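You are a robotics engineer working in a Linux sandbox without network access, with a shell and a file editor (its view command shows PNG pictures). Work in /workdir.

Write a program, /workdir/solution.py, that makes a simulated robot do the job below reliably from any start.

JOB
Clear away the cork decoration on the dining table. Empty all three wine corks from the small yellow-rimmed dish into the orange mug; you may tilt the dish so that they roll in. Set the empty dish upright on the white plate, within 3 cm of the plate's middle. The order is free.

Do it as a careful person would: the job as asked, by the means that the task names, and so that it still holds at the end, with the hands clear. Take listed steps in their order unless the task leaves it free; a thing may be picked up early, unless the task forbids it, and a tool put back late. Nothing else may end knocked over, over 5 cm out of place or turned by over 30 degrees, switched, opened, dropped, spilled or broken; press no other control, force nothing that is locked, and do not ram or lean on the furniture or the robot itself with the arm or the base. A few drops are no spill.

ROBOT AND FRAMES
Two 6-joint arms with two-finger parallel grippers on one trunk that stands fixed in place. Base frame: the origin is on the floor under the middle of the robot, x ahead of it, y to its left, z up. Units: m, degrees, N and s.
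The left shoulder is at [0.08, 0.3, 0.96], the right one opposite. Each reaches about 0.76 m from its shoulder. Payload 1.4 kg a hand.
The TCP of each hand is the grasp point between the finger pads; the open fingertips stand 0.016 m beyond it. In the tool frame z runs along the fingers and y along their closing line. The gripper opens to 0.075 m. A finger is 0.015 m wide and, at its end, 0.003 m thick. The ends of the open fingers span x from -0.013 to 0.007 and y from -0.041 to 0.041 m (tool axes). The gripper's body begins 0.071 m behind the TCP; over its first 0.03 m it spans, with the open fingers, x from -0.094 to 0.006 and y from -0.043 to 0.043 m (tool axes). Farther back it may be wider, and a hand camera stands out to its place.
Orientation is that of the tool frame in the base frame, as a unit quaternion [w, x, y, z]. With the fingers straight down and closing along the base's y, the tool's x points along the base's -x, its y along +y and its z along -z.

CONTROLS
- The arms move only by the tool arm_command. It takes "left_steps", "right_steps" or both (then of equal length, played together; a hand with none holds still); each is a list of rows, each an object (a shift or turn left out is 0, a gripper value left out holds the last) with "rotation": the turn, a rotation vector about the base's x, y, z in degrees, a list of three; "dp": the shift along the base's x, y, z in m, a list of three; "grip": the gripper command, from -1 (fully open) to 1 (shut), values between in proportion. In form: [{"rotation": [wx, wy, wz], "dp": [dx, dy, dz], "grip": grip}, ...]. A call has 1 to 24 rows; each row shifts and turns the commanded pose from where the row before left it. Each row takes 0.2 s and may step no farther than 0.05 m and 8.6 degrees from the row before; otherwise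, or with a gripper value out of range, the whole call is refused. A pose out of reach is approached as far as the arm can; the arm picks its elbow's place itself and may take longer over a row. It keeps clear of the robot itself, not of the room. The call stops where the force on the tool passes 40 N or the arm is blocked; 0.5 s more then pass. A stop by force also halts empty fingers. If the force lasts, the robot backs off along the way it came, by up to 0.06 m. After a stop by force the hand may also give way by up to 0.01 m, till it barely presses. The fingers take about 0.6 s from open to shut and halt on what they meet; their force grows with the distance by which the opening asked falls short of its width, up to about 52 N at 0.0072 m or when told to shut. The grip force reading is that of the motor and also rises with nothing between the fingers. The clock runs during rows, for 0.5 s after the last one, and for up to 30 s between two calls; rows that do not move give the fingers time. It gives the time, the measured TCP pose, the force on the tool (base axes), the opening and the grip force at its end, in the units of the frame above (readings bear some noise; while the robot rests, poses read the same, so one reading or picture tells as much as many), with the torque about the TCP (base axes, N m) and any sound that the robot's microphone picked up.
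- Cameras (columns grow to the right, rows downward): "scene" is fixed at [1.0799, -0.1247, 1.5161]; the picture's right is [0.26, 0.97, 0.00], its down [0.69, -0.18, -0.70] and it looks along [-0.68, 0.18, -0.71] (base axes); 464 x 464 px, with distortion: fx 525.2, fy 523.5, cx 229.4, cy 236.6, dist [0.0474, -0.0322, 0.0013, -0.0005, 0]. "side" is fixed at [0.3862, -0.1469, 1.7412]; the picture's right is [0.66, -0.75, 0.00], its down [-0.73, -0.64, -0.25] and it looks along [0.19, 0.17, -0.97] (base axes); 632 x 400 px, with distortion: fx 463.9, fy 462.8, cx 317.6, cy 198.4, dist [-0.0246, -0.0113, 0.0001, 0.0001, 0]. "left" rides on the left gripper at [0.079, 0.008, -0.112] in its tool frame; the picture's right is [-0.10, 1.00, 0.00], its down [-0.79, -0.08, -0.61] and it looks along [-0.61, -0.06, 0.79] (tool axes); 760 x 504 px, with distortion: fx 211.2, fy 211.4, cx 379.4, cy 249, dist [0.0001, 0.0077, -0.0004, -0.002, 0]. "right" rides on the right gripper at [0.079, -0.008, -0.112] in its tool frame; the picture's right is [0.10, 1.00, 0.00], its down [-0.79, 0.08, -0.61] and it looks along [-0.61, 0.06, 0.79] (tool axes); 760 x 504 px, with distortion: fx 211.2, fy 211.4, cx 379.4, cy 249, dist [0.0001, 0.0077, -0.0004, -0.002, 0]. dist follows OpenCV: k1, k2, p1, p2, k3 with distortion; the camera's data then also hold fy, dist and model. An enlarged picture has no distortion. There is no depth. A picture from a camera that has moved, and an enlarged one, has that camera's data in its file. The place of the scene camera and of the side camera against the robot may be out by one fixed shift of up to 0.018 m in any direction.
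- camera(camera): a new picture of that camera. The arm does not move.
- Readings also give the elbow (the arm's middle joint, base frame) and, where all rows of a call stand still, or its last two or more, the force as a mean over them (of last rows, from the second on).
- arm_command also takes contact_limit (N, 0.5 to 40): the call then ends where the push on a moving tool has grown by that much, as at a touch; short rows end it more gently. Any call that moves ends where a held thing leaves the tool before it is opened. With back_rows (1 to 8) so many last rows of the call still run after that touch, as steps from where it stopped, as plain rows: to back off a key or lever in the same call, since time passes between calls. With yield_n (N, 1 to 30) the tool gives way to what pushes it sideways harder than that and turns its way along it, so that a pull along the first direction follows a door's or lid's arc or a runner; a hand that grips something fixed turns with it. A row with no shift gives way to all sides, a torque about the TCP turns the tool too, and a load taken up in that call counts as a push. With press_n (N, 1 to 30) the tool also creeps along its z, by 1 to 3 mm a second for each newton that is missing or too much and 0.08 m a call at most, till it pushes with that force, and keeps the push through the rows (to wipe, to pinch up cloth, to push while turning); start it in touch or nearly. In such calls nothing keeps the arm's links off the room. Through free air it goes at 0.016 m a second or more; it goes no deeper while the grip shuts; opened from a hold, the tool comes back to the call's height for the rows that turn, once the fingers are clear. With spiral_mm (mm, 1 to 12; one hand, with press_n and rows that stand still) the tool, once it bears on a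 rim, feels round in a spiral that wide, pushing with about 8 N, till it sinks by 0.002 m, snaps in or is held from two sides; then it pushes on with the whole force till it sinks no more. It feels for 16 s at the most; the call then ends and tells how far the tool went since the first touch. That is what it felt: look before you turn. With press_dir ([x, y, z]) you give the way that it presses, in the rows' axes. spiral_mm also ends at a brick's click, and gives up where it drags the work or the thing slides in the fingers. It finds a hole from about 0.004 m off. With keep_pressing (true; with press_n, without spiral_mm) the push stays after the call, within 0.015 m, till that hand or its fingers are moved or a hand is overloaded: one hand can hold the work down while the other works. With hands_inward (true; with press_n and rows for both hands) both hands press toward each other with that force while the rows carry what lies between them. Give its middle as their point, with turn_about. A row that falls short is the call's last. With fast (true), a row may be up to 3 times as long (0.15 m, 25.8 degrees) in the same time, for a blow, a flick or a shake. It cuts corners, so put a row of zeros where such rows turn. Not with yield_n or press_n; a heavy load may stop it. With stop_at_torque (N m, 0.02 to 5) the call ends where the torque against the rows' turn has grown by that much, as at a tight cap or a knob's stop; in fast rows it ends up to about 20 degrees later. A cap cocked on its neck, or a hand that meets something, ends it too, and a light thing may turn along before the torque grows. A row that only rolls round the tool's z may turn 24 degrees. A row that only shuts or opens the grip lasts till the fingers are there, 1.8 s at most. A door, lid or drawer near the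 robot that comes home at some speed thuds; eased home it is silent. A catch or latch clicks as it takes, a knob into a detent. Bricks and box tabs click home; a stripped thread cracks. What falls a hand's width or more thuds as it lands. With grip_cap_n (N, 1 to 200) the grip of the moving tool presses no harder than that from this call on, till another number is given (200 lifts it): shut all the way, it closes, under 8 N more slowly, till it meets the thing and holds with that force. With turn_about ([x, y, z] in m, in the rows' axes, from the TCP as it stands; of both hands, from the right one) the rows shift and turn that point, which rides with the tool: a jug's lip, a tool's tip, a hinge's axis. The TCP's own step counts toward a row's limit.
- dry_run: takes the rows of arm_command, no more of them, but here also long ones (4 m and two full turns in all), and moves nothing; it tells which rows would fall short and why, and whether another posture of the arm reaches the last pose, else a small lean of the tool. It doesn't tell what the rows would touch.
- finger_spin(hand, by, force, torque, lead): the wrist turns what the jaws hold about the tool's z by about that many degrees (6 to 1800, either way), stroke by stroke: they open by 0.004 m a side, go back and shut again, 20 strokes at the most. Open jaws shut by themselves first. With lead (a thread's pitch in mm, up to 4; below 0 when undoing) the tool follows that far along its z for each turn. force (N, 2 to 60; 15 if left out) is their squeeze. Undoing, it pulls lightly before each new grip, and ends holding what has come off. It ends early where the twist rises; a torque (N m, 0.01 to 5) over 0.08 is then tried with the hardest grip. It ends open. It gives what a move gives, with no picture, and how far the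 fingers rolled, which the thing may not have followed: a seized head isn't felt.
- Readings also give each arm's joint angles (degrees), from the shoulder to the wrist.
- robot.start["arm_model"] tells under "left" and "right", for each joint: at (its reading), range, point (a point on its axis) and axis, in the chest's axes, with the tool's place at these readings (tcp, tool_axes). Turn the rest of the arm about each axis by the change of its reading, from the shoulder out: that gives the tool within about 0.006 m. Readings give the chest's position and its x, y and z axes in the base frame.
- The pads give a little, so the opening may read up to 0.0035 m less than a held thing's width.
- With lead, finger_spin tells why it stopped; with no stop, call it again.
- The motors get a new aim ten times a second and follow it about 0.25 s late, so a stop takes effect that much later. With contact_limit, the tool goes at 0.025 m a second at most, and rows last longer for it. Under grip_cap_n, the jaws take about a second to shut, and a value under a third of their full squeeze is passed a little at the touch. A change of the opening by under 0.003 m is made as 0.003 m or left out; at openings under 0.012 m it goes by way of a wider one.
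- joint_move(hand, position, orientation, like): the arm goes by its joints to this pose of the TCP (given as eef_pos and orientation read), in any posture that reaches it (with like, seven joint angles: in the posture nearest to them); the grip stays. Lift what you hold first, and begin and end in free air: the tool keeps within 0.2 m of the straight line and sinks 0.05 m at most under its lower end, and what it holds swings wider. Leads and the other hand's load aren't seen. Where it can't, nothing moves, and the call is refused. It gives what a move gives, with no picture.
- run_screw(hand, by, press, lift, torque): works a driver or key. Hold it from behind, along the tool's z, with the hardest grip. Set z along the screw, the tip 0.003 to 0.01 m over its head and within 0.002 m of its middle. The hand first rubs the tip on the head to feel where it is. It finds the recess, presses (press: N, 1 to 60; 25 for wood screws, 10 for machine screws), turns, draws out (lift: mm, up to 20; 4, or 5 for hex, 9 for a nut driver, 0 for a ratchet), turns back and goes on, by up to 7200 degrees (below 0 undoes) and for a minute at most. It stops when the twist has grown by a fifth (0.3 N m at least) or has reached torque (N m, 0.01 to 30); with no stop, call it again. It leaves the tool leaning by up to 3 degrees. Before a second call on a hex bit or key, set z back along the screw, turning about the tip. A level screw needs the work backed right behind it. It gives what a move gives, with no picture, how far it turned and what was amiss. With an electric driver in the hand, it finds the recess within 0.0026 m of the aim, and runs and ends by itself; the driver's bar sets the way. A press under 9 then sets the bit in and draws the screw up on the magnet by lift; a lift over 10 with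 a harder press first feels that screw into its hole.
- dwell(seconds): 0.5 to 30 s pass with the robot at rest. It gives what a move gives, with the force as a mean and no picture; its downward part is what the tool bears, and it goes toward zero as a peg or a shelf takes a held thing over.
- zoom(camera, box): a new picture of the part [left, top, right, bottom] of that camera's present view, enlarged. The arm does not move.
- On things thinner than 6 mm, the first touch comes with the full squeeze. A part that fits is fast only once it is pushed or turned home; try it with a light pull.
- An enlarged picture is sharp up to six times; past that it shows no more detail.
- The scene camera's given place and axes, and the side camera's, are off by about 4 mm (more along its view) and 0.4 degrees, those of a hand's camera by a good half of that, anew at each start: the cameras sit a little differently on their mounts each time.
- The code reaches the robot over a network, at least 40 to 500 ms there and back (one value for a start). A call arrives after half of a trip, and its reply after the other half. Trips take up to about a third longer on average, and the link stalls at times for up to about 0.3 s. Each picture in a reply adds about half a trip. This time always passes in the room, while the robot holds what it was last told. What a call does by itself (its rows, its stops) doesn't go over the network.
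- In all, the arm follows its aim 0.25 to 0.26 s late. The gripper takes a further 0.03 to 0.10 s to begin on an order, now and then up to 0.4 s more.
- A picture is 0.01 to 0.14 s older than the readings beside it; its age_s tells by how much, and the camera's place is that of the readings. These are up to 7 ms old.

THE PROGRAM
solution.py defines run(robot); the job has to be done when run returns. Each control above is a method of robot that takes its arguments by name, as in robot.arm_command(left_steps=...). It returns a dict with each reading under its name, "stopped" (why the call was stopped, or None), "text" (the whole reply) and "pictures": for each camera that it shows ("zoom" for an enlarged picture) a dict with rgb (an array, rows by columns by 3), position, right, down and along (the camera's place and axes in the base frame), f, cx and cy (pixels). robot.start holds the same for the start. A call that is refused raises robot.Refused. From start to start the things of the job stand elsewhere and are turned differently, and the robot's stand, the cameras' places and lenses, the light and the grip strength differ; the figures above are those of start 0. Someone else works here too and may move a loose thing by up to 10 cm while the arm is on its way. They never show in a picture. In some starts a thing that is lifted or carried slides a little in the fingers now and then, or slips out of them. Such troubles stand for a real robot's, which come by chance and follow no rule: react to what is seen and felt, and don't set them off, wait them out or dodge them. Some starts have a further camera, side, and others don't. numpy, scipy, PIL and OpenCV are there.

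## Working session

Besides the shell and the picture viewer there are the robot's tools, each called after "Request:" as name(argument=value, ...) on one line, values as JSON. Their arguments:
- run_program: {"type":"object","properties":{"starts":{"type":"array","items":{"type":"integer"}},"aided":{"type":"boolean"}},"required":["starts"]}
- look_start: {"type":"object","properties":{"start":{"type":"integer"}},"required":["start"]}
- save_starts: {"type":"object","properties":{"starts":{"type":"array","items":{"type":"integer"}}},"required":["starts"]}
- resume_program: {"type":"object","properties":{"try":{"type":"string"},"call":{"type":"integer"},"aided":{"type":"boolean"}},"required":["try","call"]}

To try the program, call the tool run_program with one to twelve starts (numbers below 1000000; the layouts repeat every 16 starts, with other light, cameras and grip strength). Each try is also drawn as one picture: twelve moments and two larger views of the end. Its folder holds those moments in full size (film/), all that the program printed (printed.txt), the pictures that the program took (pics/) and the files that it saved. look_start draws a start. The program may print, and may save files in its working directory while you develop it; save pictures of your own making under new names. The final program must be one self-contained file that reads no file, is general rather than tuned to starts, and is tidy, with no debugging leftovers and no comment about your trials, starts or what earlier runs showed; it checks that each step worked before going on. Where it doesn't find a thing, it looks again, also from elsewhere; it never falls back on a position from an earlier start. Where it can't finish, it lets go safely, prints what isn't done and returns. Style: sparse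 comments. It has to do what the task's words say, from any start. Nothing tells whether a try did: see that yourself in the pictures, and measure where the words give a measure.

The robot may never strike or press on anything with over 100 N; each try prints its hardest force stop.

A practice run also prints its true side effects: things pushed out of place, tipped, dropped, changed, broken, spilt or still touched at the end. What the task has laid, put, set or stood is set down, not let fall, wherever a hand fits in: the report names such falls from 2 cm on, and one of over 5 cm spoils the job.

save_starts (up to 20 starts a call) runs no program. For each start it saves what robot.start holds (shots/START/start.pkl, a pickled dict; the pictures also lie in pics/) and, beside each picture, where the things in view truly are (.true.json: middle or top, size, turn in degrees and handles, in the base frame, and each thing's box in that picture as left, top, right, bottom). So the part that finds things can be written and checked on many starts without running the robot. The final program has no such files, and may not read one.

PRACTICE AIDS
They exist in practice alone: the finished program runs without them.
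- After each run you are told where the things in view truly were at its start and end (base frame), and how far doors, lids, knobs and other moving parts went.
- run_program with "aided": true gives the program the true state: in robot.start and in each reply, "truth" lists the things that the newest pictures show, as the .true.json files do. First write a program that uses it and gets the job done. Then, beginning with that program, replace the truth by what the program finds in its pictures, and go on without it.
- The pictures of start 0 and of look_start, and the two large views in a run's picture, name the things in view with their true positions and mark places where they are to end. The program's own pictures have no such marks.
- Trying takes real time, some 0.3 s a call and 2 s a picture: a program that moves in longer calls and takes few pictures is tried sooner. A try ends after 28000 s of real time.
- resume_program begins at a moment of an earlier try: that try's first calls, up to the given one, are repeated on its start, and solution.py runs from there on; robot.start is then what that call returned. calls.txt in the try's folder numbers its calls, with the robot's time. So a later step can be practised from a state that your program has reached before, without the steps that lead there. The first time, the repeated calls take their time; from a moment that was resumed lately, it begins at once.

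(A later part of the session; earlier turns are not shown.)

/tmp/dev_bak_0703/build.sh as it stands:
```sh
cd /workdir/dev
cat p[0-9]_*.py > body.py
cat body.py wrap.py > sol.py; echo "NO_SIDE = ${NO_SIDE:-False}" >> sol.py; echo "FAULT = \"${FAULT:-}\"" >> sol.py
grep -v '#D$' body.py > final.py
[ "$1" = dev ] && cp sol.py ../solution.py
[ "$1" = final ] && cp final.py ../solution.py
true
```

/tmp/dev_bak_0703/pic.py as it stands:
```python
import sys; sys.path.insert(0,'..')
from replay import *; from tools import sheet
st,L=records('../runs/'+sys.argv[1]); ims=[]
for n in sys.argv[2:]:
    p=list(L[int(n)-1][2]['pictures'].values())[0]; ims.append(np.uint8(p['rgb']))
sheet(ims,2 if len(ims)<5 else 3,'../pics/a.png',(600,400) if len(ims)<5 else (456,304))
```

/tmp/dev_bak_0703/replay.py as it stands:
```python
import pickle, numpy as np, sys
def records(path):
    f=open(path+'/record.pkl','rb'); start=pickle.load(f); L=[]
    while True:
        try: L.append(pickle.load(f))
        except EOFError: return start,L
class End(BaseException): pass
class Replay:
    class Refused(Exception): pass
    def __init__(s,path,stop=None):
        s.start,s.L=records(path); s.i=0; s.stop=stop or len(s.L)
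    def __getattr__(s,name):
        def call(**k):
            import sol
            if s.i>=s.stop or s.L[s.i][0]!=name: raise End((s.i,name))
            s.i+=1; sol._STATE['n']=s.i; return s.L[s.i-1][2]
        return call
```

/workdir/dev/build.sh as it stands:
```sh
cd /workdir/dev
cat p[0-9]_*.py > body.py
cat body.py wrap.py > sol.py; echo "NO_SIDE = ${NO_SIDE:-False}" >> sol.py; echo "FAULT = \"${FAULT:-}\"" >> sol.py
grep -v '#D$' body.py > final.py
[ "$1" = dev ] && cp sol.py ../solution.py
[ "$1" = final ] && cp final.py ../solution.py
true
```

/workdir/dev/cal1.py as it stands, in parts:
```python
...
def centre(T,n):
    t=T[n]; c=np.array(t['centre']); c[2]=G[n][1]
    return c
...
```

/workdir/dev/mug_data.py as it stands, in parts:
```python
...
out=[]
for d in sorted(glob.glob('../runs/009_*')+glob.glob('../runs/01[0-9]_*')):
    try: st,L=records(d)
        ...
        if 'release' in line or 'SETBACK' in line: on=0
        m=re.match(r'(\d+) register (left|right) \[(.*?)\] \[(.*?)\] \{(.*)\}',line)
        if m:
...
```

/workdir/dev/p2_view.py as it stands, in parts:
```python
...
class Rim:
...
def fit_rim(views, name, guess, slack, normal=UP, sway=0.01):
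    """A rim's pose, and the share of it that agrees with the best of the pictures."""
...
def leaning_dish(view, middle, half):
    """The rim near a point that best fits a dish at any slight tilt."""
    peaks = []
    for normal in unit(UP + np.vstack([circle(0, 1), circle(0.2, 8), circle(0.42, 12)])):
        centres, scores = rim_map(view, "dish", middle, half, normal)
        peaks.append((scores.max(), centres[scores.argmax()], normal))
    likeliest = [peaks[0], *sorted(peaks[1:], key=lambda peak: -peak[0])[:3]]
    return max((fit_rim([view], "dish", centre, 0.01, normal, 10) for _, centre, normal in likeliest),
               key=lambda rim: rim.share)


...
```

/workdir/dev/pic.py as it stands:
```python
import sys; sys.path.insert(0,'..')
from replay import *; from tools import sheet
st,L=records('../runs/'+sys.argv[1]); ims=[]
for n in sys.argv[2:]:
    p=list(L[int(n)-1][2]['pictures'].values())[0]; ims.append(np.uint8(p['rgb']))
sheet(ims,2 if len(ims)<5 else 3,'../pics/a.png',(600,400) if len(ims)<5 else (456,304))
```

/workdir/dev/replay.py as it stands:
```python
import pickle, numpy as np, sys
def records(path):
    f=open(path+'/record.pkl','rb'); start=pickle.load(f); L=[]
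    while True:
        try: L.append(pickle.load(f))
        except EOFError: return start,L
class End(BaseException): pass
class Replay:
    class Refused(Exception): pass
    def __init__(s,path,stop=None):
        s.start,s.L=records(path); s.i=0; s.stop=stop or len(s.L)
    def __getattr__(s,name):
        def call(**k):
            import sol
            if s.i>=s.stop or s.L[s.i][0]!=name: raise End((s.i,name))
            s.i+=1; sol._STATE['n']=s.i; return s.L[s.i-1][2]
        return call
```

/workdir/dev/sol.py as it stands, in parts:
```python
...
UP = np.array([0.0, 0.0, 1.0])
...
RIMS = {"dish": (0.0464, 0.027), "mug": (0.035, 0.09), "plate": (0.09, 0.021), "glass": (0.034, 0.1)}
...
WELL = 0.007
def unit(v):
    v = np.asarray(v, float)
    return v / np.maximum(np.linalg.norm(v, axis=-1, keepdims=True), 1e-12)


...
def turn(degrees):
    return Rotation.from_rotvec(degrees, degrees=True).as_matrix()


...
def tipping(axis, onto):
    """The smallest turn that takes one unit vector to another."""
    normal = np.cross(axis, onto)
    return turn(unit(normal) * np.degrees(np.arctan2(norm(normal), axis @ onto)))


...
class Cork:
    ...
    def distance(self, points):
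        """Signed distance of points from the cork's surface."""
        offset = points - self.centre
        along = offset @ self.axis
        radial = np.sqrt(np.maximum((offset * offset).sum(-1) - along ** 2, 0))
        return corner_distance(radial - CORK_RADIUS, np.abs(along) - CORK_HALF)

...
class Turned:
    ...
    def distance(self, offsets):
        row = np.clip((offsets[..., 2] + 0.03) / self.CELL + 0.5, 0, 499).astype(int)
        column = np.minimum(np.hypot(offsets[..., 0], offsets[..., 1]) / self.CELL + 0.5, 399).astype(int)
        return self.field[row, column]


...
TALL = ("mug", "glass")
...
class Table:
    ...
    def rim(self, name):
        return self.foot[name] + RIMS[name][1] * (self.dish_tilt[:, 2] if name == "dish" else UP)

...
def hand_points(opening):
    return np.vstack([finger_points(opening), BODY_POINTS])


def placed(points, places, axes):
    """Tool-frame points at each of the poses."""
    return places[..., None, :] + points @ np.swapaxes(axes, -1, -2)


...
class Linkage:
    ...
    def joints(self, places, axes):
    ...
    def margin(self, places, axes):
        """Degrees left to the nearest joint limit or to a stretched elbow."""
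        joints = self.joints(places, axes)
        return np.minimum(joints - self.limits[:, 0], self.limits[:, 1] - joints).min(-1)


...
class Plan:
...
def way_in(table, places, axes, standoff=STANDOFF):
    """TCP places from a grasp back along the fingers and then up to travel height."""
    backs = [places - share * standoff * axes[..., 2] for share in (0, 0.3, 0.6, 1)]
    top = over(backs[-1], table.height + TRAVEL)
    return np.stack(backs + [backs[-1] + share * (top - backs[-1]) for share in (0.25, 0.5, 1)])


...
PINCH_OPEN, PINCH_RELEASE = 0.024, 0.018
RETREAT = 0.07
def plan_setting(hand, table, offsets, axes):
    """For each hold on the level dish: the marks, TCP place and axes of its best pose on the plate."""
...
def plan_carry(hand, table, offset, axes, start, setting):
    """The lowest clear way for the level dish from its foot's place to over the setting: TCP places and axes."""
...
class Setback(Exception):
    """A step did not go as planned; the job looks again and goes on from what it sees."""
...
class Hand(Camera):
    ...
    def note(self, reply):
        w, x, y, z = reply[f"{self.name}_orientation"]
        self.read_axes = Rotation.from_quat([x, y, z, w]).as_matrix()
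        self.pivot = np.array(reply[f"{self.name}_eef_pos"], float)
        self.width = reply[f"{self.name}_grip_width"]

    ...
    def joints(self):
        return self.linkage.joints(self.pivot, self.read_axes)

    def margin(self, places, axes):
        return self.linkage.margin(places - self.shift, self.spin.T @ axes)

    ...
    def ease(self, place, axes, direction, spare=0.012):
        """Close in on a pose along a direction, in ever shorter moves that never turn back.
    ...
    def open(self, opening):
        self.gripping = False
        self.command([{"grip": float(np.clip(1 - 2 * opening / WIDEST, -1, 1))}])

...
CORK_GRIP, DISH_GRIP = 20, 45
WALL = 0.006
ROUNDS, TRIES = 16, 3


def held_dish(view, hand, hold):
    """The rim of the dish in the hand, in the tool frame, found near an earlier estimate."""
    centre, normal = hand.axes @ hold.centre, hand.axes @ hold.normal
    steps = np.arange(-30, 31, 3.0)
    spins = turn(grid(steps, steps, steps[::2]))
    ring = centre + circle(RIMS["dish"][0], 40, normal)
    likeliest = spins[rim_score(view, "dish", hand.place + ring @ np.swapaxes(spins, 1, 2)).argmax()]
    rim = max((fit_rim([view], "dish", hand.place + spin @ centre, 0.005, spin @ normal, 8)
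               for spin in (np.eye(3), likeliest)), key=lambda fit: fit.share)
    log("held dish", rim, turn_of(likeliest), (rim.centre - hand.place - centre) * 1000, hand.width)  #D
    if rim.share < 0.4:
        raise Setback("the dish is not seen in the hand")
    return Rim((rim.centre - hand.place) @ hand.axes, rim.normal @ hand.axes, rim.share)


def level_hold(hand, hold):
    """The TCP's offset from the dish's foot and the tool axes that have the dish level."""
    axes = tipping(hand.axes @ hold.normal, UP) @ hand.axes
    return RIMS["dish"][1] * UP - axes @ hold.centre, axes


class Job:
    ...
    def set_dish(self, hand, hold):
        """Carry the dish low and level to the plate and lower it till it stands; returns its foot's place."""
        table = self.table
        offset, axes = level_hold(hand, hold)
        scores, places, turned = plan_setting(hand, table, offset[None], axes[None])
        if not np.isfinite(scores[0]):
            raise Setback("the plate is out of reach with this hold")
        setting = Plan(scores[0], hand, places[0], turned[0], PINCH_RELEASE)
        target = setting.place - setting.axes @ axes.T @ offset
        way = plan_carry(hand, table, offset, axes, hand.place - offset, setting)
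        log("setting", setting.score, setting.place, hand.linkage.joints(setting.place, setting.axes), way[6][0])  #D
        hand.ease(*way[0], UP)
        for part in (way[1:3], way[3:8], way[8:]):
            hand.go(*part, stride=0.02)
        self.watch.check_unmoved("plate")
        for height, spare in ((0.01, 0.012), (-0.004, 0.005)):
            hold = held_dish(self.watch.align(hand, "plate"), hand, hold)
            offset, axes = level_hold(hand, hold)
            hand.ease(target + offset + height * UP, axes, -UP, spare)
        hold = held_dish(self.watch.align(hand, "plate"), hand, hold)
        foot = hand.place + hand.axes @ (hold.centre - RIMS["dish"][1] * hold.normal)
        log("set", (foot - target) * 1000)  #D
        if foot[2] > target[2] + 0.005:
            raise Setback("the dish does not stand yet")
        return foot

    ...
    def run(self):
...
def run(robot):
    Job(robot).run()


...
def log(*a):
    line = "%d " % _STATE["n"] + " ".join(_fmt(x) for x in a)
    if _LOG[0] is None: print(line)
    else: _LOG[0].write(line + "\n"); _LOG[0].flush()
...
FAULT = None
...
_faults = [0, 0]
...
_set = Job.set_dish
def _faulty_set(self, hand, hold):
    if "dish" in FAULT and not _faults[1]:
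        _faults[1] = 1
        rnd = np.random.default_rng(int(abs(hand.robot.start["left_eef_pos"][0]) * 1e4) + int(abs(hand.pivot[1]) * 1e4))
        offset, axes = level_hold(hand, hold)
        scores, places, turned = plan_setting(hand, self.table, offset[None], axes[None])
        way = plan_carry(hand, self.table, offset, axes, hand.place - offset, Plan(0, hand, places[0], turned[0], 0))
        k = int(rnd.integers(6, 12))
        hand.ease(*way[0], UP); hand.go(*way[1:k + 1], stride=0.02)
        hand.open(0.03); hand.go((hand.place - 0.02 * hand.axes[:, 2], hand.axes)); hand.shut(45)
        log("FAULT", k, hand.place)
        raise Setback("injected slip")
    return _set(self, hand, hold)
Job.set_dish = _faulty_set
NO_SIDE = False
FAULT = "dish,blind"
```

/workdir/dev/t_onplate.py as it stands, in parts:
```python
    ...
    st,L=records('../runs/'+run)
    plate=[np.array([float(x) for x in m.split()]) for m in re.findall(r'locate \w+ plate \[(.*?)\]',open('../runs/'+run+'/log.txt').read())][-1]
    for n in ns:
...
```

View /workdir/runs/014_start55/film.png

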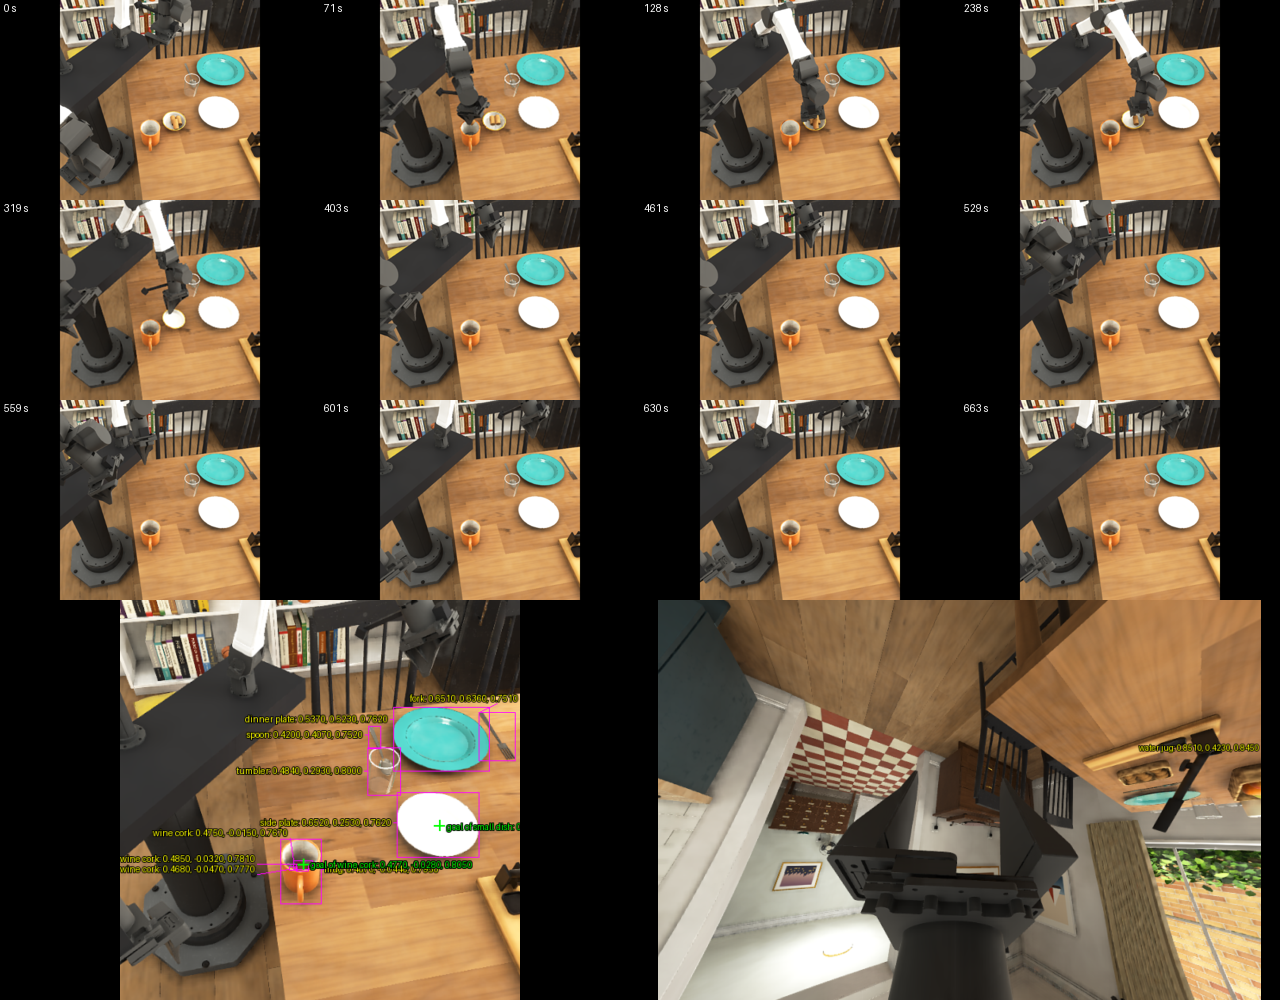

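```bash
cd /workdir/dev; cat > t_set.py <<'E'
import sys; sys.path.insert(0,'..')
import sol; from sol import *; from replay import *
sol.log=lambda *a: None
def probe(self,hand,hold):
    t=self.table
    offset,axes=level_hold(hand,hold)
    print('hold',hold,'offset',offset,'joints now',hand.joints().round(0),'level',hand.linkage.joints(hand.place,axes).round(0))
    middle=t.foot['plate']+WELL*UP
    print(hand.linkage.limits)
    for a in range(-90,91,15):
        sp=turn(a*UP); p=(middle+sp@offset)[None]; ax=(sp@axes)[None]; way=way_in(t,p,ax,RETREAT)
        pts=placed(hand_points(PINCH_RELEASE),np.vstack([way,[p+0.03*UP]]),ax)
        print(a,hand.linkage.joints(p-hand.shift,hand.spin.T@ax).round(0),[hand.margin(w,ax).round(0)[0] for w in (way[0],way[3],way[-1])],t.distance(pts,TALL).min().round(3),(0.11-(pts-middle)[...,0].max()).round(3),t.distance(pts[0],('plate','top')).min().round(4))
    raise End()
Job.set_dish=probe
try: Job(Replay('../runs/014_start55')).run()
except End as e: print(e)
E
python3 t_set.py; python3 pic.py 014_start55 298 315
```

```text
Setback: the cork could not be brought to the mug
hold Rim(centre=array([-0.00184413, -0.04092003,  0.02503532]), normal=array([-0.10694995, -0.54303398, -0.83287202]), share=np.float64(0.6944444444444444)) offset [-0.04173755  0.02366724  0.02543301] joints now [-16.  34. 100.  19.   6. -76.] level [-17.  29. 111.   6.   3. -74.]
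[[-160.5         160.5       ]
 [ -87.99343952  118.00656048]
 [  18.          161.22514512]
 [ -74.22889643  101.77110357]
 [ -88.           88.        ]
 [-118.          118.        ]]
-90 [[  4.  87.   0. 107.  29.  42.]] [np.float64(-18.0), np.float64(-18.0), np.float64(-18.0)] 0.119 -0.063 0.0021
-75 [[  6.  86.   0. 100.  32.  27.]] [np.float64(-18.0), np.float64(-18.0), np.float64(-18.0)] 0.082 -0.022 0.0021
-60 [[ 8. 86.  0. 91. 33. 11.]] [np.float64(-18.0), np.float64(-18.0), np.float64(-18.0)] 0.045 0.018 0.0021
-45 [[ 9. 86.  0. 82. 32. -6.]] [np.float64(-18.0), np.float64(-18.0), np.float64(-18.0)] 0.021 0.04 0.0021
-30 [[  8.  76.  21.  63.  29. -23.]] [np.float64(3.0), np.float64(11.0), np.float64(-8.0)] -0.002 0.059 0.0021
-15 [[  7.  61.  52.  39.  23. -40.]] [np.float64(34.0), np.float64(42.0), np.float64(35.0)] -0.002 0.081 0.0021
0 [[  5.  53.  68.  25.  14. -56.]] [np.float64(50.0), np.float64(60.0), np.float64(54.0)] 0.002 0.106 0.0021
15 [[  1.  49.  78.  17.   4. -72.]] [np.float64(46.0), np.float64(47.0), np.float64(47.0)] -0.006 0.13 0.0021
30 [[ -3.  47.  82.  15.  -6. -88.]] [np.float64(30.0), np.float64(30.0), np.float64(30.0)] -0.005 0.139 0.0021
45 [[  -8.   47.   81.   20.  -17. -105.]] [np.float64(13.0), np.float64(11.0), np.float64(11.0)] -0.011 0.137 0.0021
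60 [[ -12.   50.   74.   30.  -26. -123.]] [np.float64(-5.0), np.float64(-9.0), np.float64(-9.0)] -0.009 0.133 0.0021
75 [[ -15.   57.   60.   47.  -32. -143.]] [np.float64(-25.0), np.float64(-30.0), np.float64(-30.0)] 0.023 0.098 0.0021
90 [[ -18.   69.   35.   71.  -35. -164.]] [np.float64(-46.0), np.float64(-51.0), np.float64(-51.0)] 0.048 0.061 0.0021
```

View /workdir/pics/a.png

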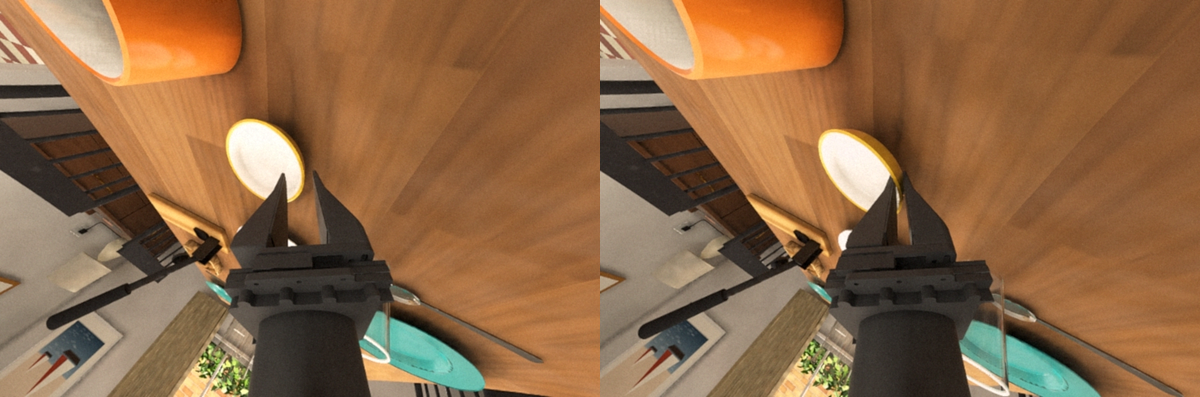

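```bash
cd /workdir/dev; cat > t_hold.py <<'E'
import glob,re; from sol import *; from replay import records
vec=lambda s: np.array([float(x) for x in s.split()])
for d in sorted(glob.glob('../runs/009_*')+glob.glob('../runs/01[0-9]_*')):
    txt=open(d+'/log.txt').read()
    if 'held dish' not in txt: continue
    st,L=records(d); spin={}; out=[]; h=None
    def axes(n):
        w,x,y,z=[r[2] for r in L[:n] if h+'_orientation' in r[2]][-1][h+'_orientation']; return spin[h]@Rotation.from_quat([x,y,z,w]).as_matrix()
    for line in txt.split('\n'):
        m=re.match(r'(\d+) register (left|right) \[(.*?)\]',line)
        if m: spin[m[2]]=turn(vec(m[3]))
        m=re.match(r'(\d+) plan dish (\w+) (\S+)',line)
        if m: h=m[2]; out.append('| %s sc %.1f'%(h[0],float(m[3]))); first=True
        m=re.match(r'(\d+) shut (\S+)',line)
        if m and h: a=axes(int(m[1])); out.append('pinch %.0f sw %.0f w %.1f'%(np.degrees(np.arcsin(abs(a[2,1]))),np.degrees(np.arctan2(a[2,0],-a[2,2])),1000*float(m[2])))
        m=re.match(r'(\d+) held dish Rim\(\[(.*?)\] \[(.*?)\]',line)
        if m: n=vec(m[3])@axes(int(m[1])); out.append('(%.0f %.0f)'%(np.degrees(np.arcsin(abs(n[1]))),np.degrees(np.arctan2(n[0],-n[2]))))
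        m=re.match(r'(\d+) setting (\S+)',line)
        if m: out.append('set %.1f'%float(m[2]))
    print(d[8:].replace('start',''),' '.join(out)[:150])
E
python3 t_hold.py
```

```text
009_17 | l sc -1.7 pinch 27 sw 16 w 4.8 (21 2) set -0.6 (22 2) (23 8) (22 2)
009_18 | l sc -1.5 pinch 26 sw -15 w 4.5 (22 -16) set -2.4 (21 -16) (21 -15) (21 -15)
009_19 | l sc -1.5 pinch 26 sw -15 w 4.8 (22 -16) set -2.1 (22 -16) (22 -16) (22 -16)
009_20 | l sc -1.5 pinch 26 sw -15 w 5.0 (25 -14) set -2.4 (24 -14) (25 -14) (24 -14)
009_24 | l sc -1.5 pinch 26 sw -16 w 5.5 (23 -17) set -0.0 (23 -17) (23 -17) (23 -18)
009_25 | l sc -1.5 | l sc -1.5 pinch 26 sw 0 w 7.5 (25 -1) set -3.3 (26 -1) (26 -2) (26 -2)
009_26 | l sc -1.5 pinch 26 sw -15 w 6.4 (28 -16) set -2.9 (28 -17) (28 -17) (28 -17)
009_28 | l sc -1.5 pinch 26 sw -15 w 5.7 (23 -16) set -2.2 (23 -16) (23 -16) (23 -11) (23 -12) set -2.6 (23 -16) (23 -16) (23 -12)
009_29 | l sc -1.5 pinch 26 sw -15 w 4.2 (24 -15) set -3.8 (24 -15) (24 -15) (24 -15)
009_5 | l sc -1.5 pinch 27 sw -15 w 4.8 (26 -18) set -3.2 (26 -19) (26 -19) (26 -19)
009_6 | l sc -1.5 pinch 26 sw -15 w 5.0 (21 -14) set -3.3 (21 -15) (21 -15) (21 -15) (21 -15) set -2.9 (21 -15) (21 -15) (21 -15)
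009_7 | l sc -1.8 pinch 26 sw 0 w 4.2 (26 2) set -2.3 (23 -1) (23 -1) (23 -2)
010_30 | l sc -0.6 pinch 26 sw 0 w 6.3 (23 -2) set -0.0 (23 -3) (23 -3) (23 -3)
010_31 | l sc -0.6 pinch 26 sw 1 w 4.0 (22 0) set -0.0 (22 -0) (23 -1) (23 -1)
010_32 | l sc -1.5 pinch 26 sw -0 w 5.3 (24 -1) set -3.2 (24 -2) (24 -2) (24 -2)
010_33 | l sc -0.7 pinch 26 sw 0 w 5.9 (23 0) set -2.3 (23 -2) (23 -2) (23 -2)
010_34 | l sc -0.6 pinch 26 sw -0 w 6.8 (24 -0) set -1.1 (24 -0) (24 -0) (24 -0)
010_35 | l sc -0.6 pinch 26 sw 0 w 5.1 (22 -0) set -1.8 (22 -0) (22 -1) (23 -1)
010_36 | l sc -0.6 pinch 26 sw -0 w 5.3 (23 -2) set -0.6 (23 -2) (23 -2) (23 -2)
010_37 | l sc -0.6 pinch 26 sw 0 w 4.3 (24 -2) set -0.0 (23 -2) (24 -2) (24 -3)
010_38 | l sc -0.7 pinch 26 sw -0 w 4.2 (22 1) set -2.3 (23 1) (22 0) (22 0)
010_39 | l sc -0.6 | l sc -0.6 pinch 26 sw 0 w 5.0 (22 -1) set -1.8 (22 -2) (22 -2) (22 -2)
010_40 | l sc -0.6 pinch 27 sw 1 w 6.3 (24 -0) set -0.0 (24 -0) (25 -1) (25 -1)
010_41 | l sc -0.6 pinch 26 sw -0 w 4.8 (22 -3) set -3.3 (22 -3) (22 -3) (22 -3)
012_42 | l sc -0.6 pinch 26 sw -0 w 5.6 (22 -0) set -0.1 (22 -0) (22 -0) (22 -0)
012_44 | l sc -0.7 pinch 26 sw 0 w 7.3 (28 -6) set -2.3 (29 -6) (29 -6) (29 -6)
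012_47 | l sc -0.6 pinch 26 sw 1 w 6.0 (22 -1) set -0.0 (22 -1) (22 -1) (22 -1)
012_49 | l sc -0.7 pinch 26 sw 0 w 5.6 (23 -0) set -1.3 (23 -0) (23 -0) (23 -0)
012_50 | l sc -0.6 pinch 26 sw -0 w 5.5 (23 -2) set -1.3 (23 -2) (23 -2) (23 -2)
012_52 | l sc -0.6 pinch 26 sw -0 w 5.1 (22 -0) set -0.3 (22 -0) (23 -0) (23 -0)
013_49 | l sc -0.9 pinch 26 sw -0 w 5.6 (23 -1) | l sc -3.4 pinch 26 sw 0 w 7.0 (22 -1) set -0.9 (22 -1) (22 -1) (22 -1)
013_53 | l sc -0.6 pinch 26 sw -0 w 5.0 (23 -2) | l sc -0.6 pinch 26 sw 0 w 6.0 (24 -0) set -2.0 (24 -1) (24 -1) (24 -1)
013_54 | l sc -1.3 pinch 27 sw -15 w 6.2 (30 -18) | l sc -1.2 pinch 26 sw -0 w 8.2 (23 -2) set -1.2 (23 -1) (23 -1) (23 -2)
013_56 | l sc -0.6 pinch 26 sw 0 w 7.5 (25 -0)
013_57 | l sc -0.6 pinch 26 sw -0 w 4.0 (22 -3)
013_58 | l sc -0.6 pinch 26 sw -0 w 4.2 (26 2)
013_59 | l sc -0.6 pinch 26 sw -0 w 5.6 (22 -1)
014_55 | l sc -0.7 pinch 26 sw 0 w 8.4 (33 -7)
014_56 | l sc -0.6 pinch 26 sw -0 w 6.7 (24 -2)
014_57 | l sc -0.6 pinch 26 sw 0 w 4.6 (23 -1) | l sc -0.6 pinch 14 sw -12 w 4.0 (23 -1) set -0.8 (23 -1) (23 -2) (23 -2)
014_58 | l sc -0.6 pinch 26 sw -0 w 4.4 (24 3)
014_60 | l sc -0.7 pinch 26 sw 0 w 5.9 (23 -1)
014_61 | l sc -0.6 pinch 26 sw -0 w 5.9 (22 -2)
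014_62 | l sc -0.6 pinch 26 sw -0 w 5.3 (22 -1) | l sc -0.7 pinch 14 sw -28 w 4.2 (23 -16) set -1.8 (23 -16) (23 -14) (22 -14)
014_63 | l sc -0.6 | l sc -0.6 pinch 26 sw 1 w 6.9 (23 3)
```

```bash
cd /workdir/dev; python3 - <<'E'
exec(open('/dev/stdin').read()) if False else None
def sub(f,*pairs):
    s=open(f).read()
    for a,b in pairs:
        assert s.count(a)==1,(f,a,s.count(a))
        s=s.replace(a,b)
    open(f,'w').write(s)
open('ed.py','w').write('''def sub(f,*pairs):
    s=open(f).read()
    for a,b in pairs:
        assert s.count(a)==1,(f,a,s.count(a))
        s=s.replace(a,b)
    open(f,'w').write(s)
''')
E
sed -i 's/way_in(t,p,ax,RETREAT)/way_in(t,p,ax,float(sys.argv[1]))/; s/range(-90,91,15)/range(-30,46,15)/; /limits/d' t_set.py; python3 t_set.py 0.045 | sed 's/np.float64//g' | tail -7;  python3 t_set.py 0.0 | sed 's/np.float64//g'| tail -7
```

```text
-30 [[  8.  76.  21.  63.  29. -23.]] [(3.0), (9.0), (-18.0)] -0.002 0.059 0.0021
-15 [[  7.  61.  52.  39.  23. -40.]] [(34.0), (40.0), (31.0)] -0.002 0.081 0.0021
0 [[  5.  53.  68.  25.  14. -56.]] [(50.0), (57.0), (50.0)] 0.002 0.106 0.0021
15 [[  1.  49.  78.  17.   4. -72.]] [(46.0), (47.0), (47.0)] -0.008 0.13 0.0021
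30 [[ -3.  47.  82.  15.  -6. -88.]] [(30.0), (30.0), (30.0)] -0.007 0.139 0.0021
45 [[  -8.   47.   81.   20.  -17. -105.]] [(13.0), (12.0), (12.0)] -0.014 0.137 0.0021

-30 [[  8.  76.  21.  63.  29. -23.]] [(3.0), (3.0), (-18.0)] -0.002 0.059 0.0021
-15 [[  7.  61.  52.  39.  23. -40.]] [(34.0), (34.0), (22.0)] -0.002 0.081 0.0021
0 [[  5.  53.  68.  25.  14. -56.]] [(50.0), (50.0), (41.0)] 0.008 0.106 0.0021
15 [[  1.  49.  78.  17.   4. -72.]] [(46.0), (46.0), (46.0)] -0.006 0.13 0.0021
30 [[ -3.  47.  82.  15.  -6. -88.]] [(30.0), (30.0), (30.0)] -0.005 0.139 0.0021
45 [[  -8.   47.   81.   20.  -17. -105.]] [(13.0), (13.0), (13.0)] -0.011 0.137 0.0021
```

```bash
cd /workdir/dev; python3 - <<'E'
from ed import sub
sub('p2_view.py',('''    return max((fit_rim([view], "dish", centre, 0.01, normal, 10) for _, centre, normal in likeliest),
               key=lambda rim: rim.share)
''','''    rims = [fit_rim([view], "dish", centre, 0.01, normal, 10) for _, centre, normal in likeliest]
    return max((rim for rim in rims if abs(rim.centre[2] - middle[2]) < 0.04),
               key=lambda rim: rim.share, default=Rim(middle, UP))
'''))
sub('p6_job.py',
('''def level_hold(hand, hold):
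    """The TCP's offset from the dish's foot and the tool axes that have the dish level."""
    axes = tipping(hand.axes @ hold.normal, UP) @ hand.axes
    return RIMS["dish"][1] * UP - axes @ hold.centre, axes
''','''def level_hold(hand, hold, lean=0):
    """The TCP's offset from the dish's foot and the tool axes that have it level, or the hand steeper by lean."""
    normal = hand.axes @ hold.normal
    axes = tipping(turn(lean * unit(np.cross(hand.axes[:, 2], normal))) @ normal, UP) @ hand.axes
    return axes @ (RIMS["dish"][1] * hold.normal - hold.centre), axes
'''),
('''        offset, axes = level_hold(hand, hold)
        scores, places, turned = plan_setting(hand, table, offset[None], axes[None])
        if not np.isfinite(scores[0]):
            raise Setback("the plate is out of reach with this hold")
        setting = Plan(scores[0], hand, places[0], turned[0], PINCH_RELEASE)
''','''        holds = [level_hold(hand, hold, lean) for lean in LEANS]
        scores, places, turned = plan_setting(hand, table, *map(np.array, zip(*holds)))
        k = (scores - 0.8 * LEANS).argmax()
        if not np.isfinite(scores[k]):
            raise Setback("the plate is out of reach with this hold")
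        (offset, axes), setting = holds[k], Plan(scores[k], hand, places[k], turned[k], PINCH_RELEASE)
'''),
('''            offset, axes = level_hold(hand, hold)
            hand.ease(target''','''            offset, axes = level_hold(hand, hold, LEANS[k])
            hand.ease(target'''),
('log("setting", setting.score,','log("setting", setting.score, scores,'),
('''WALL = 0.006
''','''WALL = 0.006
LEANS = np.array([0, 5, 10])
'''))
sub('wrap.py',('''        way = plan_carry(hand, self.table, offset''','''        if not np.isfinite(scores[0]): return _set(self, hand, hold)
        way = plan_carry(hand, self.table, offset'''),
('''    return _set(self, hand, hold)
Job''','''    if "reach" in FAULT and _faults[1] < 3:
        _faults[1] += 1
        raise Setback("injected out of reach")
    if "lean" in FAULT: LEANS[:] = 10
    return _set(self, hand, hold)
Job'''))
E
sh build.sh x; cat > t_set2.py <<'E'
import sol; from sol import *; from replay import *
def probe(self,hand,hold):
    holds=[level_hold(hand,hold,l) for l in LEANS]
    print([np.degrees(np.arccos(-a[2,2])).round(1) for o,a in holds], plan_setting(hand,self.table,*map(np.array,zip(*holds)))[0]); raise End()
Job.set_dish=probe; sol.log=lambda *a: None
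try: Job(Replay('../runs/014_start55')).run()
except End as e: print(e)
E
python3 t_set2.py; grep -h "SETBACK.*does not stand" ../runs/0{09,1?}_*/log.txt | wc -l; grep -B3 -A12 "does not stand" ../runs/009_start6/log.txt | cut -c1-150
```

```text
(49, 'camera')
2
216 register left [3.6 3.3 -0.4785] [-11.4 -22.4 -7.2] {plate:0.68}
216 held dish Rim([0.7024 0.1352 0.7950] [-0.0143 0.0032 0.9999] 0.8611) [0.0000 0.0000 0.0000] [0.2146 0.0587 0.2071] 0.0048
216 set [3.3 -0.1143 7.7]
216 SETBACK the dish does not stand yet
220 register right [-0.5890 2.5 2.3] [-8.7 -17.9 -5.4] {mug:0.97 plate:0.88}
221 register left [3.4 3.2 -0.4733] [-11.5 -22.4 -7.2] {plate:0.71}
221 observe (mug plate) 1
222 held dish Rim([0.7025 0.1353 0.7950] [-0.0151 0.0053 0.9999] 0.8611) [0.0000 0.0000 0.0000] [-0.0053 0.4697 0.0566] 0.0048
222 setting -2.9 [0.6532 0.1379 0.7881] [-16.4 73.3 21.1 62.1 10.5 79.6] [0.6547 0.1380 0.8181]
223   go left [0.6559 0.1376 0.8063] off [-0.3000 -0.4000 0.8661] [-0.0773 -0.1934 0.0505]
224   go left [0.6573 0.1380 0.8125] off [1.10 0.0000 0.9061] [-0.0669 -0.0362 0.0333]
225   go left [0.6532 0.1388 0.8094] off [-3.0 0.8000 -6.1] [0.1920 1.11 0.0320]
226   go left [0.6552 0.1381 0.8054] off [-1.00 0.1000 -7.9] [0.2329 0.5268 0.0194]
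227   go left [0.6559 0.1380 0.8081] off [-0.3000 0.0000 -3.0] [0.2003 0.0303 -0.0138]
228   go left [0.6549 0.1387 0.8115] off [-1.30 0.7000 -1.08] [-0.0564 0.1212 0.0160]
229   go left [0.6577 0.1386 0.8221] off [1.5 0.6000 7.6] [-0.2091 -0.6126 0.0709]
```

```bash
cd /workdir/dev; FAULT=dish,blind sh build.sh x; python3 t_set2.py; FAULT=reach,lean NO_SIDE=True sh build.sh dev
```

```text
Setback: the cork could not be brought to the mug
[np.float64(33.6), np.float64(28.6), np.float64(23.6)] [       -inf -1.82011573 -0.03651115]
```

Request:
run_program(starts=[64,65,66,67,68,71])

```text
start 64: the program ran to its end; ended at 595 s after 505 calls; force stops 0; side effects: none; picture: runs/015_start64/film.png
truly, at the start (base frame, m): wine cork middle [0.51, 0.025, 0.768], turned 43.0 degrees; mug middle [0.595, -0.195, 0.795], turned -156.0 degrees; wine cork middle [0.533, 0.004, 0.786], turned 53.0 degrees; wine cork middle [0.531, 0.036, 0.772], turned 43.0 degrees; small dish middle [0.516, 0.021, 0.765], turned 45.0 degrees; side plate middle [0.699, 0.166, 0.762], turned 46.0 degrees; tumbler middle [0.484, 0.223, 0.8], turned 45.0 degrees; spoon middle [0.42, 0.337, 0.752], turned -135.0 degrees
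truly, at the end (base frame, m): wine cork middle [0.6, -0.186, 0.777], turned -64.0 degrees; mug middle [0.594, -0.194, 0.795], turned -158.0 degrees; wine cork middle [0.61, -0.208, 0.777], turned -20.0 degrees; wine cork middle [0.623, -0.187, 0.777], turned 36.0 degrees; small dish middle [0.691, 0.169, 0.77], turned 0.0 degrees; side plate middle [0.699, 0.166, 0.762], turned 46.0 degrees; tumbler middle [0.484, 0.223, 0.8], turned 45.0 degrees; spoon middle [0.42, 0.337, 0.752], turned -135.0 degrees; dinner plate middle [0.537, 0.453, 0.762], turned 45.0 degrees
truly, parts that move: nutcracker lever turns from 0 (shut) to 60 (open) degrees: 0.1 at the start, 0.1 to 0.1 on the way, 0.1 at the end

start 65: the program ran to its end; ended at 327 s after 298 calls; force stops 0; side effects: none; picture: runs/015_start65/film.png
truly, at the start (base frame, m): wine cork middle [0.475, 0.061, 0.768], turned 43.0 degrees; mug middle [0.498, -0.113, 0.795], turned 156.0 degrees; wine cork middle [0.498, 0.039, 0.786], turned 53.0 degrees; wine cork middle [0.496, 0.071, 0.772], turned 43.0 degrees; small dish middle [0.481, 0.057, 0.765], turned 45.0 degrees; side plate middle [0.588, 0.197, 0.762], turned 48.0 degrees; tumbler middle [0.449, 0.258, 0.8], turned 45.0 degrees; spoon middle [0.385, 0.372, 0.752], turned -135.0 degrees
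truly, at the end (base frame, m): wine cork middle [0.513, -0.135, 0.788], turned 64.0 degrees; mug middle [0.498, -0.113, 0.795], turned 156.0 degrees; wine cork middle [0.511, -0.114, 0.767], turned 37.0 degrees; wine cork middle [0.523, -0.108, 0.786], turned 65.0 degrees; small dish middle [0.592, 0.198, 0.77], turned 30.0 degrees; side plate middle [0.588, 0.197, 0.762], turned 48.0 degrees; tumbler middle [0.449, 0.258, 0.8], turned 45.0 degrees; spoon middle [0.385, 0.372, 0.752], turned -135.0 degrees; dinner plate middle [0.502, 0.488, 0.762], turned 45.0 degrees
truly, parts that move: nutcracker lever turns from 0 (shut) to 60 (open) degrees: 0.1 at the start, 0.1 to 0.1 on the way, 0.1 at the end

start 66: the program ran to its end; ended at 323 s after 240 calls; force stops 0; side effects: none; picture: runs/015_start66/film.png
truly, at the start (base frame, m): wine cork middle [0.475, 0.061, 0.768], turned 43.0 degrees; mug middle [0.549, -0.044, 0.795], turned -157.0 degrees; wine cork middle [0.498, 0.039, 0.786], turned 53.0 degrees; wine cork middle [0.496, 0.071, 0.772], turned 43.0 degrees; small dish middle [0.481, 0.057, 0.765], turned 45.0 degrees; side plate middle [0.653, 0.235, 0.762], turned 127.0 degrees; tumbler middle [0.449, 0.258, 0.8], turned 45.0 degrees; spoon middle [0.385, 0.372, 0.752], turned -135.0 degrees; dinner plate middle [0.502, 0.488, 0.762], turned 45.0 degrees
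truly, at the end (base frame, m): wine cork middle [0.55, -0.03, 0.794], turned 9.0 degrees; mug middle [0.549, -0.044, 0.795], turned -157.0 degrees; wine cork middle [0.56, -0.03, 0.767], turned 15.0 degrees; wine cork middle [0.578, -0.028, 0.78], turned 49.0 degrees; small dish middle [0.651, 0.237, 0.77], turned 92.0 degrees; side plate middle [0.653, 0.235, 0.762], turned 127.0 degrees; tumbler middle [0.449, 0.258, 0.8], turned 45.0 degrees; spoon middle [0.385, 0.372, 0.752], turned -135.0 degrees; dinner plate middle [0.502, 0.488, 0.762], turned 45.0 degrees
truly, parts that move: nutcracker lever turns from 0 (shut) to 60 (open) degrees: 0.1 at the start, 0.1 to 0.1 on the way, 0.1 at the end

start 67: the program ran to its end; ended at 297 s after 254 calls; force stops 0; side effects: none; picture: runs/015_start67/film.png
truly, at the start (base frame, m): wine cork middle [0.475, 0.06, 0.768], turned 43.0 degrees; mug middle [0.57, -0.108, 0.795], turned 133.0 degrees; wine cork middle [0.498, 0.039, 0.786], turned 53.0 degrees; wine cork middle [0.496, 0.071, 0.772], turned 43.0 degrees; small dish middle [0.481, 0.056, 0.765], turned 45.0 degrees; side plate middle [0.636, 0.22, 0.762], turned 146.0 degrees; tumbler middle [0.449, 0.258, 0.8], turned 45.0 degrees; spoon middle [0.385, 0.372, 0.752], turned -135.0 degrees
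truly, at the end (base frame, m): wine cork middle [0.597, -0.119, 0.788], turned -168.0 degrees; mug middle [0.57, -0.108, 0.795], turned 133.0 degrees; wine cork middle [0.566, -0.132, 0.777], turned -27.0 degrees; wine cork middle [0.585, -0.116, 0.767], turned 16.0 degrees; small dish middle [0.64, 0.22, 0.77], turned 54.0 degrees; side plate middle [0.636, 0.22, 0.762], turned 146.0 degrees; tumbler middle [0.449, 0.258, 0.8], turned 45.0 degrees; spoon middle [0.385, 0.372, 0.752], turned -135.0 degrees; dinner plate middle [0.502, 0.488, 0.762], turned 45.0 degrees
truly, parts that move: nutcracker lever turns from 0 (shut) to 60 (open) degrees: 0.1 at the start, 0.1 to 0.1 on the way, 0.1 at the end

start 68: the program ran to its end; ended at 390 s after 301 calls; force stops 0; side effects: none; picture: runs/015_start68/film.png
truly, at the start (base frame, m): wine cork middle [0.475, 0.061, 0.768], turned 43.0 degrees; mug middle [0.404, -0.047, 0.795], turned 126.0 degrees; wine cork middle [0.498, 0.039, 0.786], turned 53.0 degrees; wine cork middle [0.496, 0.071, 0.772], turned 43.0 degrees; small dish middle [0.481, 0.057, 0.765], turned 45.0 degrees; side plate middle [0.642, 0.229, 0.762], turned 148.0 degrees; tumbler middle [0.449, 0.258, 0.8], turned 45.0 degrees; spoon middle [0.385, 0.372, 0.752], turned -135.0 degrees
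truly, at the end (base frame, m): wine cork middle [0.402, -0.065, 0.79], turned 9.0 degrees; mug middle [0.404, -0.047, 0.795], turned 126.0 degrees; wine cork middle [0.406, -0.068, 0.767], turned 42.0 degrees; wine cork middle [0.425, -0.054, 0.767], turned 41.0 degrees; small dish middle [0.644, 0.228, 0.77], turned 71.0 degrees; side plate middle [0.642, 0.229, 0.762], turned 148.0 degrees; tumbler middle [0.449, 0.258, 0.8], turned 45.0 degrees; spoon middle [0.385, 0.372, 0.752], turned -135.0 degrees; dinner plate middle [0.502, 0.488, 0.762], turned 45.0 degrees
truly, parts that move: nutcracker lever turns from 0 (shut) to 60 (open) degrees: 0.1 at the start, 0.1 to 0.1 on the way, 0.1 at the end
Setback: the dish has moved

start 71: the program ran to its end; ended at 408 s after 287 calls; force stops 0; side effects: none; picture: runs/015_start71/film.png
truly, at the start (base frame, m): wine cork middle [0.51, 0.096, 0.768], turned 43.0 degrees; mug middle [0.487, -0.044, 0.795], turned -55.0 degrees; wine cork middle [0.533, 0.075, 0.786], turned 53.0 degrees; wine cork middle [0.531, 0.106, 0.772], turned 43.0 degrees; small dish middle [0.516, 0.092, 0.765], turned 45.0 degrees; side plate middle [0.652, 0.253, 0.762], turned 134.0 degrees; tumbler middle [0.484, 0.293, 0.8], turned 45.0 degrees; spoon middle [0.42, 0.407, 0.752], turned -135.0 degrees
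truly, at the end (base frame, m): wine cork middle [0.478, -0.04, 0.772], turned 75.0 degrees; mug middle [0.487, -0.044, 0.795], turned -55.0 degrees; wine cork middle [0.48, -0.015, 0.767], turned 76.0 degrees; wine cork middle [0.467, -0.025, 0.791], turned 83.0 degrees; small dish middle [0.655, 0.254, 0.77], turned 67.0 degrees; side plate middle [0.652, 0.253, 0.762], turned 134.0 degrees; tumbler middle [0.484, 0.293, 0.8], turned 45.0 degrees; spoon middle [0.42, 0.407, 0.752], turned -135.0 degrees; dinner plate middle [0.537, 0.523, 0.762], turned 45.0 degrees
truly, parts that move: nutcracker lever turns from 0 (shut) to 60 (open) degrees: 0.1 at the start, 0.1 to 0.1 on the way, 0.1 at the end
```

```bash
cd /workdir/runs; for s in 64 65 66 67 68 71; do echo "== $s"; grep -E "SETBACK|HEARD|STOPPED|DONE|cpu|^[0-9]+ (plan|drop|shut|release|set |corks|strays)" 015_start$s/log.txt | cut -c1-130 | awk -v s=$s 's==64 || /SETBACK|HEARD|STOPPED|DONE|corks/' | cut -c1-$([ $s = 64 ] && echo 130 || echo 50) | paste -sd'|' | cut -c1-$([ $s = 64 ] && echo 4000 || echo 600); done
```

```text
== 64
13 corks 3 0.0067 (([0.5253 -0.0068 0.7899] [-0.5886 0.5778 0.5654]) ([0.5027 0.0143 0.7709] [-0.6948 0.7184 0.0346]) ([0.5235 0.0|13 plan right -1.12 [0.5228 -0.0073 0.7965] 0.0390 [39.8 56.1 55.0 50.0 10.0 -81.5]|31 shut 0.0218|32 drop -0.1327 [0.6017 -0.2008 0.8465] [8.9 52.1 47.5 55.8 -15.7 -46.6] 0.0218|53 release [1.06 -1.32 -3.1] 0.0218|63 corks 3 0.0050 (([0.5230 0.0251 0.7749] [-0.7075 0.7050 0.0492]) ([0.5008 0.0157 0.7711] [-0.6928 0.7206 0.0291]))|63 plan right -5.8 [0.4985 0.0133 0.7773] 0.0560 [34.3 54.4 59.9 37.7 -6.0 -7.6]|83 shut 0.0424|84 drop -3.0 [0.5898 -0.1942 0.8649] [10.0 45.9 55.4 48.7 -0.2584 14.6] 0.0424|106 release [4.8 0.7340 0.7425] 0.0416|119 corks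 3 0.0000 ()|119 strays 0 False|119 plan dish left -1.6 [0.4604 0.0283 0.7806] [-46.5 48.0 79.1 33.6 -23.1 69.8]|137 shut 0.0086|146 SETBACK injected out of reach|151 SETBACK injected out of reach|156 SETBACK injected out of reach|182 corks 3 0.0000 ()|182 strays 0 False|182 plan dish left -1.7 [0.4605 0.0147 0.7806] [-48.0 52.8 69.1 42.4 -25.6 61.0]|201 shut 0.0081|210 SETBACK the plate is out of reach with this hold|215 SETBACK the plate is out of reach with this hold|220 SETBACK the plate is out of reach with this hold|246 corks 3 0.0000 ()|246 strays 0 False|246 plan dish left -2.3 [0.4614 0.0126 0.7806] [-26.7 42.0 92.1 18.3 11.7 -96.7]|263 shut 0.0085|272 SETBACK the plate is out of reach with this hold|277 SETBACK the plate is out of reach with this hold|282 SETBACK the plate is out of reach with this hold|309 corks 3 0.0000 ()|309 strays 0 False|309 plan dish left -1.6 [0.4715 0.0230 0.7806] [-45.2 47.0 81.4 28.8 -19.7 79.1]|327 shut 0.0092|336 SETBACK the plate is out of reach with this hold|341 SETBACK the plate is out of reach with this hold|346 SETBACK the plate is out of reach with this hold|370 corks 3 0.0000 ()|370 strays 0 False|370 plan dish left -2.7 [0.4660 0.0015 0.7806] [-48.7 59.6 55.4 53.2 -27.5 52.4]|389 shut 0.0090|398 SETBACK the plate is out of reach with this hold|403 SETBACK the plate is out of reach with this hold|408 SETBACK the plate is out of reach with this hold|433 corks 3 0.0000 ()|439 strays 0 False|439 plan dish left -2.3 [0.4679 -0.0114 0.7808] [-46.8 56.9 57.3 48.4 -19.6 42.9]|457 shut 0.0088|488 set [3.7 0.8838 2.7]|505 corks 3 0.0000 ()|505 strays 0 False|505 DONE 3 True|505 cpu 61.3
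== 65
13 corks 3 0.0066 (([0.4937 0.0851 0.7730] [-0.683|63 corks 3 0.0089 (([0.4915 0.0830 0.7711] [-0.634|116 corks 3 0.0101 (([0.4783 0.0777 0.7701] [-0.63|170 corks 3 0.0000 ()|197 SETBACK injected out of reach|202 SETBACK injected out of reach|207 SETBACK injected out of reach|233 corks 3 0.0000 ()|298 corks 3 0.0000 ()|298 DONE 3 True
== 66
13 corks 3 0.0063 (([0.5008 0.0356 0.7833] [-0.580|62 corks 3 0.0075 (([0.4975 0.0721 0.7693] [-0.857|107 HEARD (heard: thud)|116 corks 3 0.0000 ()|145 SETBACK injected out of reach|150 SETBACK injected out of reach|155 SETBACK injected out of reach|181 corks 3 0.0000 ()|240 corks 3 0.0000 ()|240 DONE 3 True
== 67
12 corks 3 0.0055 (([0.5077 0.0458 0.7912] [-0.590|62 corks 3 0.0070 (([0.5052 0.0799 0.7776] [-0.772|117 corks 3 0.0000 ()|148 SETBACK injected out of reach|153 SETBACK injected out of reach|158 SETBACK injected out of reach|184 corks 3 0.0000 ()|252 corks 3 0.0000 ()|254 DONE 3 True
== 68
13 corks 3 0.0048 (([0.4906 0.0698 0.7787] [-0.703|63 corks 3 0.0119 (([0.4669 0.0592 0.7757] [-0.661|113 corks 3 0.0000 ()|123 SETBACK the dish has moved|138 corks 3 0.0000 ()|170 SETBACK injected out of reach|175 SETBACK injected out of reach|180 SETBACK injected out of reach|207 corks 3 0.0000 ()|255 SETBACK the dish does not stand yet|301 corks 3 0.0000 ()|301 DONE 3 True
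== 71
13 corks 3 0.0066 (([0.5409 0.1066 0.7675] [-0.684|63 corks 3 0.0081 (([0.5361 0.1053 0.7657] [-0.659|113 corks 3 0.0100 (([0.5262 0.1009 0.7645] [-0.62|166 corks 3 0.0000 ()|192 SETBACK injected out of reach|197 SETBACK injected out of reach|202 SETBACK injected out of reach|228 corks 3 0.0000 ()|287 corks 3 0.0000 ()|287 DONE 3 True
```

```bash
cd /workdir/dev; python3 - <<'E'
from ed import sub
sub('p6_job.py',('LEANS = np.array([0, 5, 10])','LEANS = np.array([0, 5, -5, 10, -10])'),('(scores - 0.8 * LEANS)','(scores - 0.8 * np.abs(LEANS))'))
sub('wrap.py',('LEANS[:] = 10','LEANS[:] = -10'))
E
sh build.sh x; cd ../runs; grep -H " moved " 0{08,09,1?}_*/log.txt | sed 's/\/log.txt//; s/_start/_/' | cut -c1-110; ls -d 0{08,09,1?}_* | wc -l; cat ../dev/t_plan2.py | head -40
```

```text
009_18:26 moved scene mug [0.5494 -0.0317 0.8371] [0.6174 -0.0139 0.8378]
009_25:204 moved scene dish [0.5252 0.0274 0.7862] [0.5259 0.0722 0.8064]
010_39:184 moved scene dish [0.5281 0.0958 0.7793] [0.4351 0.1019 0.7721]
014_63:246 moved scene dish [0.4346 0.0856 0.7816] [0.4217 0.1542 0.7869]
015_68:123 moved scene dish [0.4740 0.0572 0.7856] [0.5359 -0.0248 0.7928]
66
from t_plan import *
for i in range(16):
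    st=load(i); t=table_of(truth(i)); hands=[H(st,s) for s in ('right','left')]; t0=time.time()
    print(i,[show(plan_dish(h,t,[]),t) for h in hands],'%.1fs'%(time.time()-t0))
```

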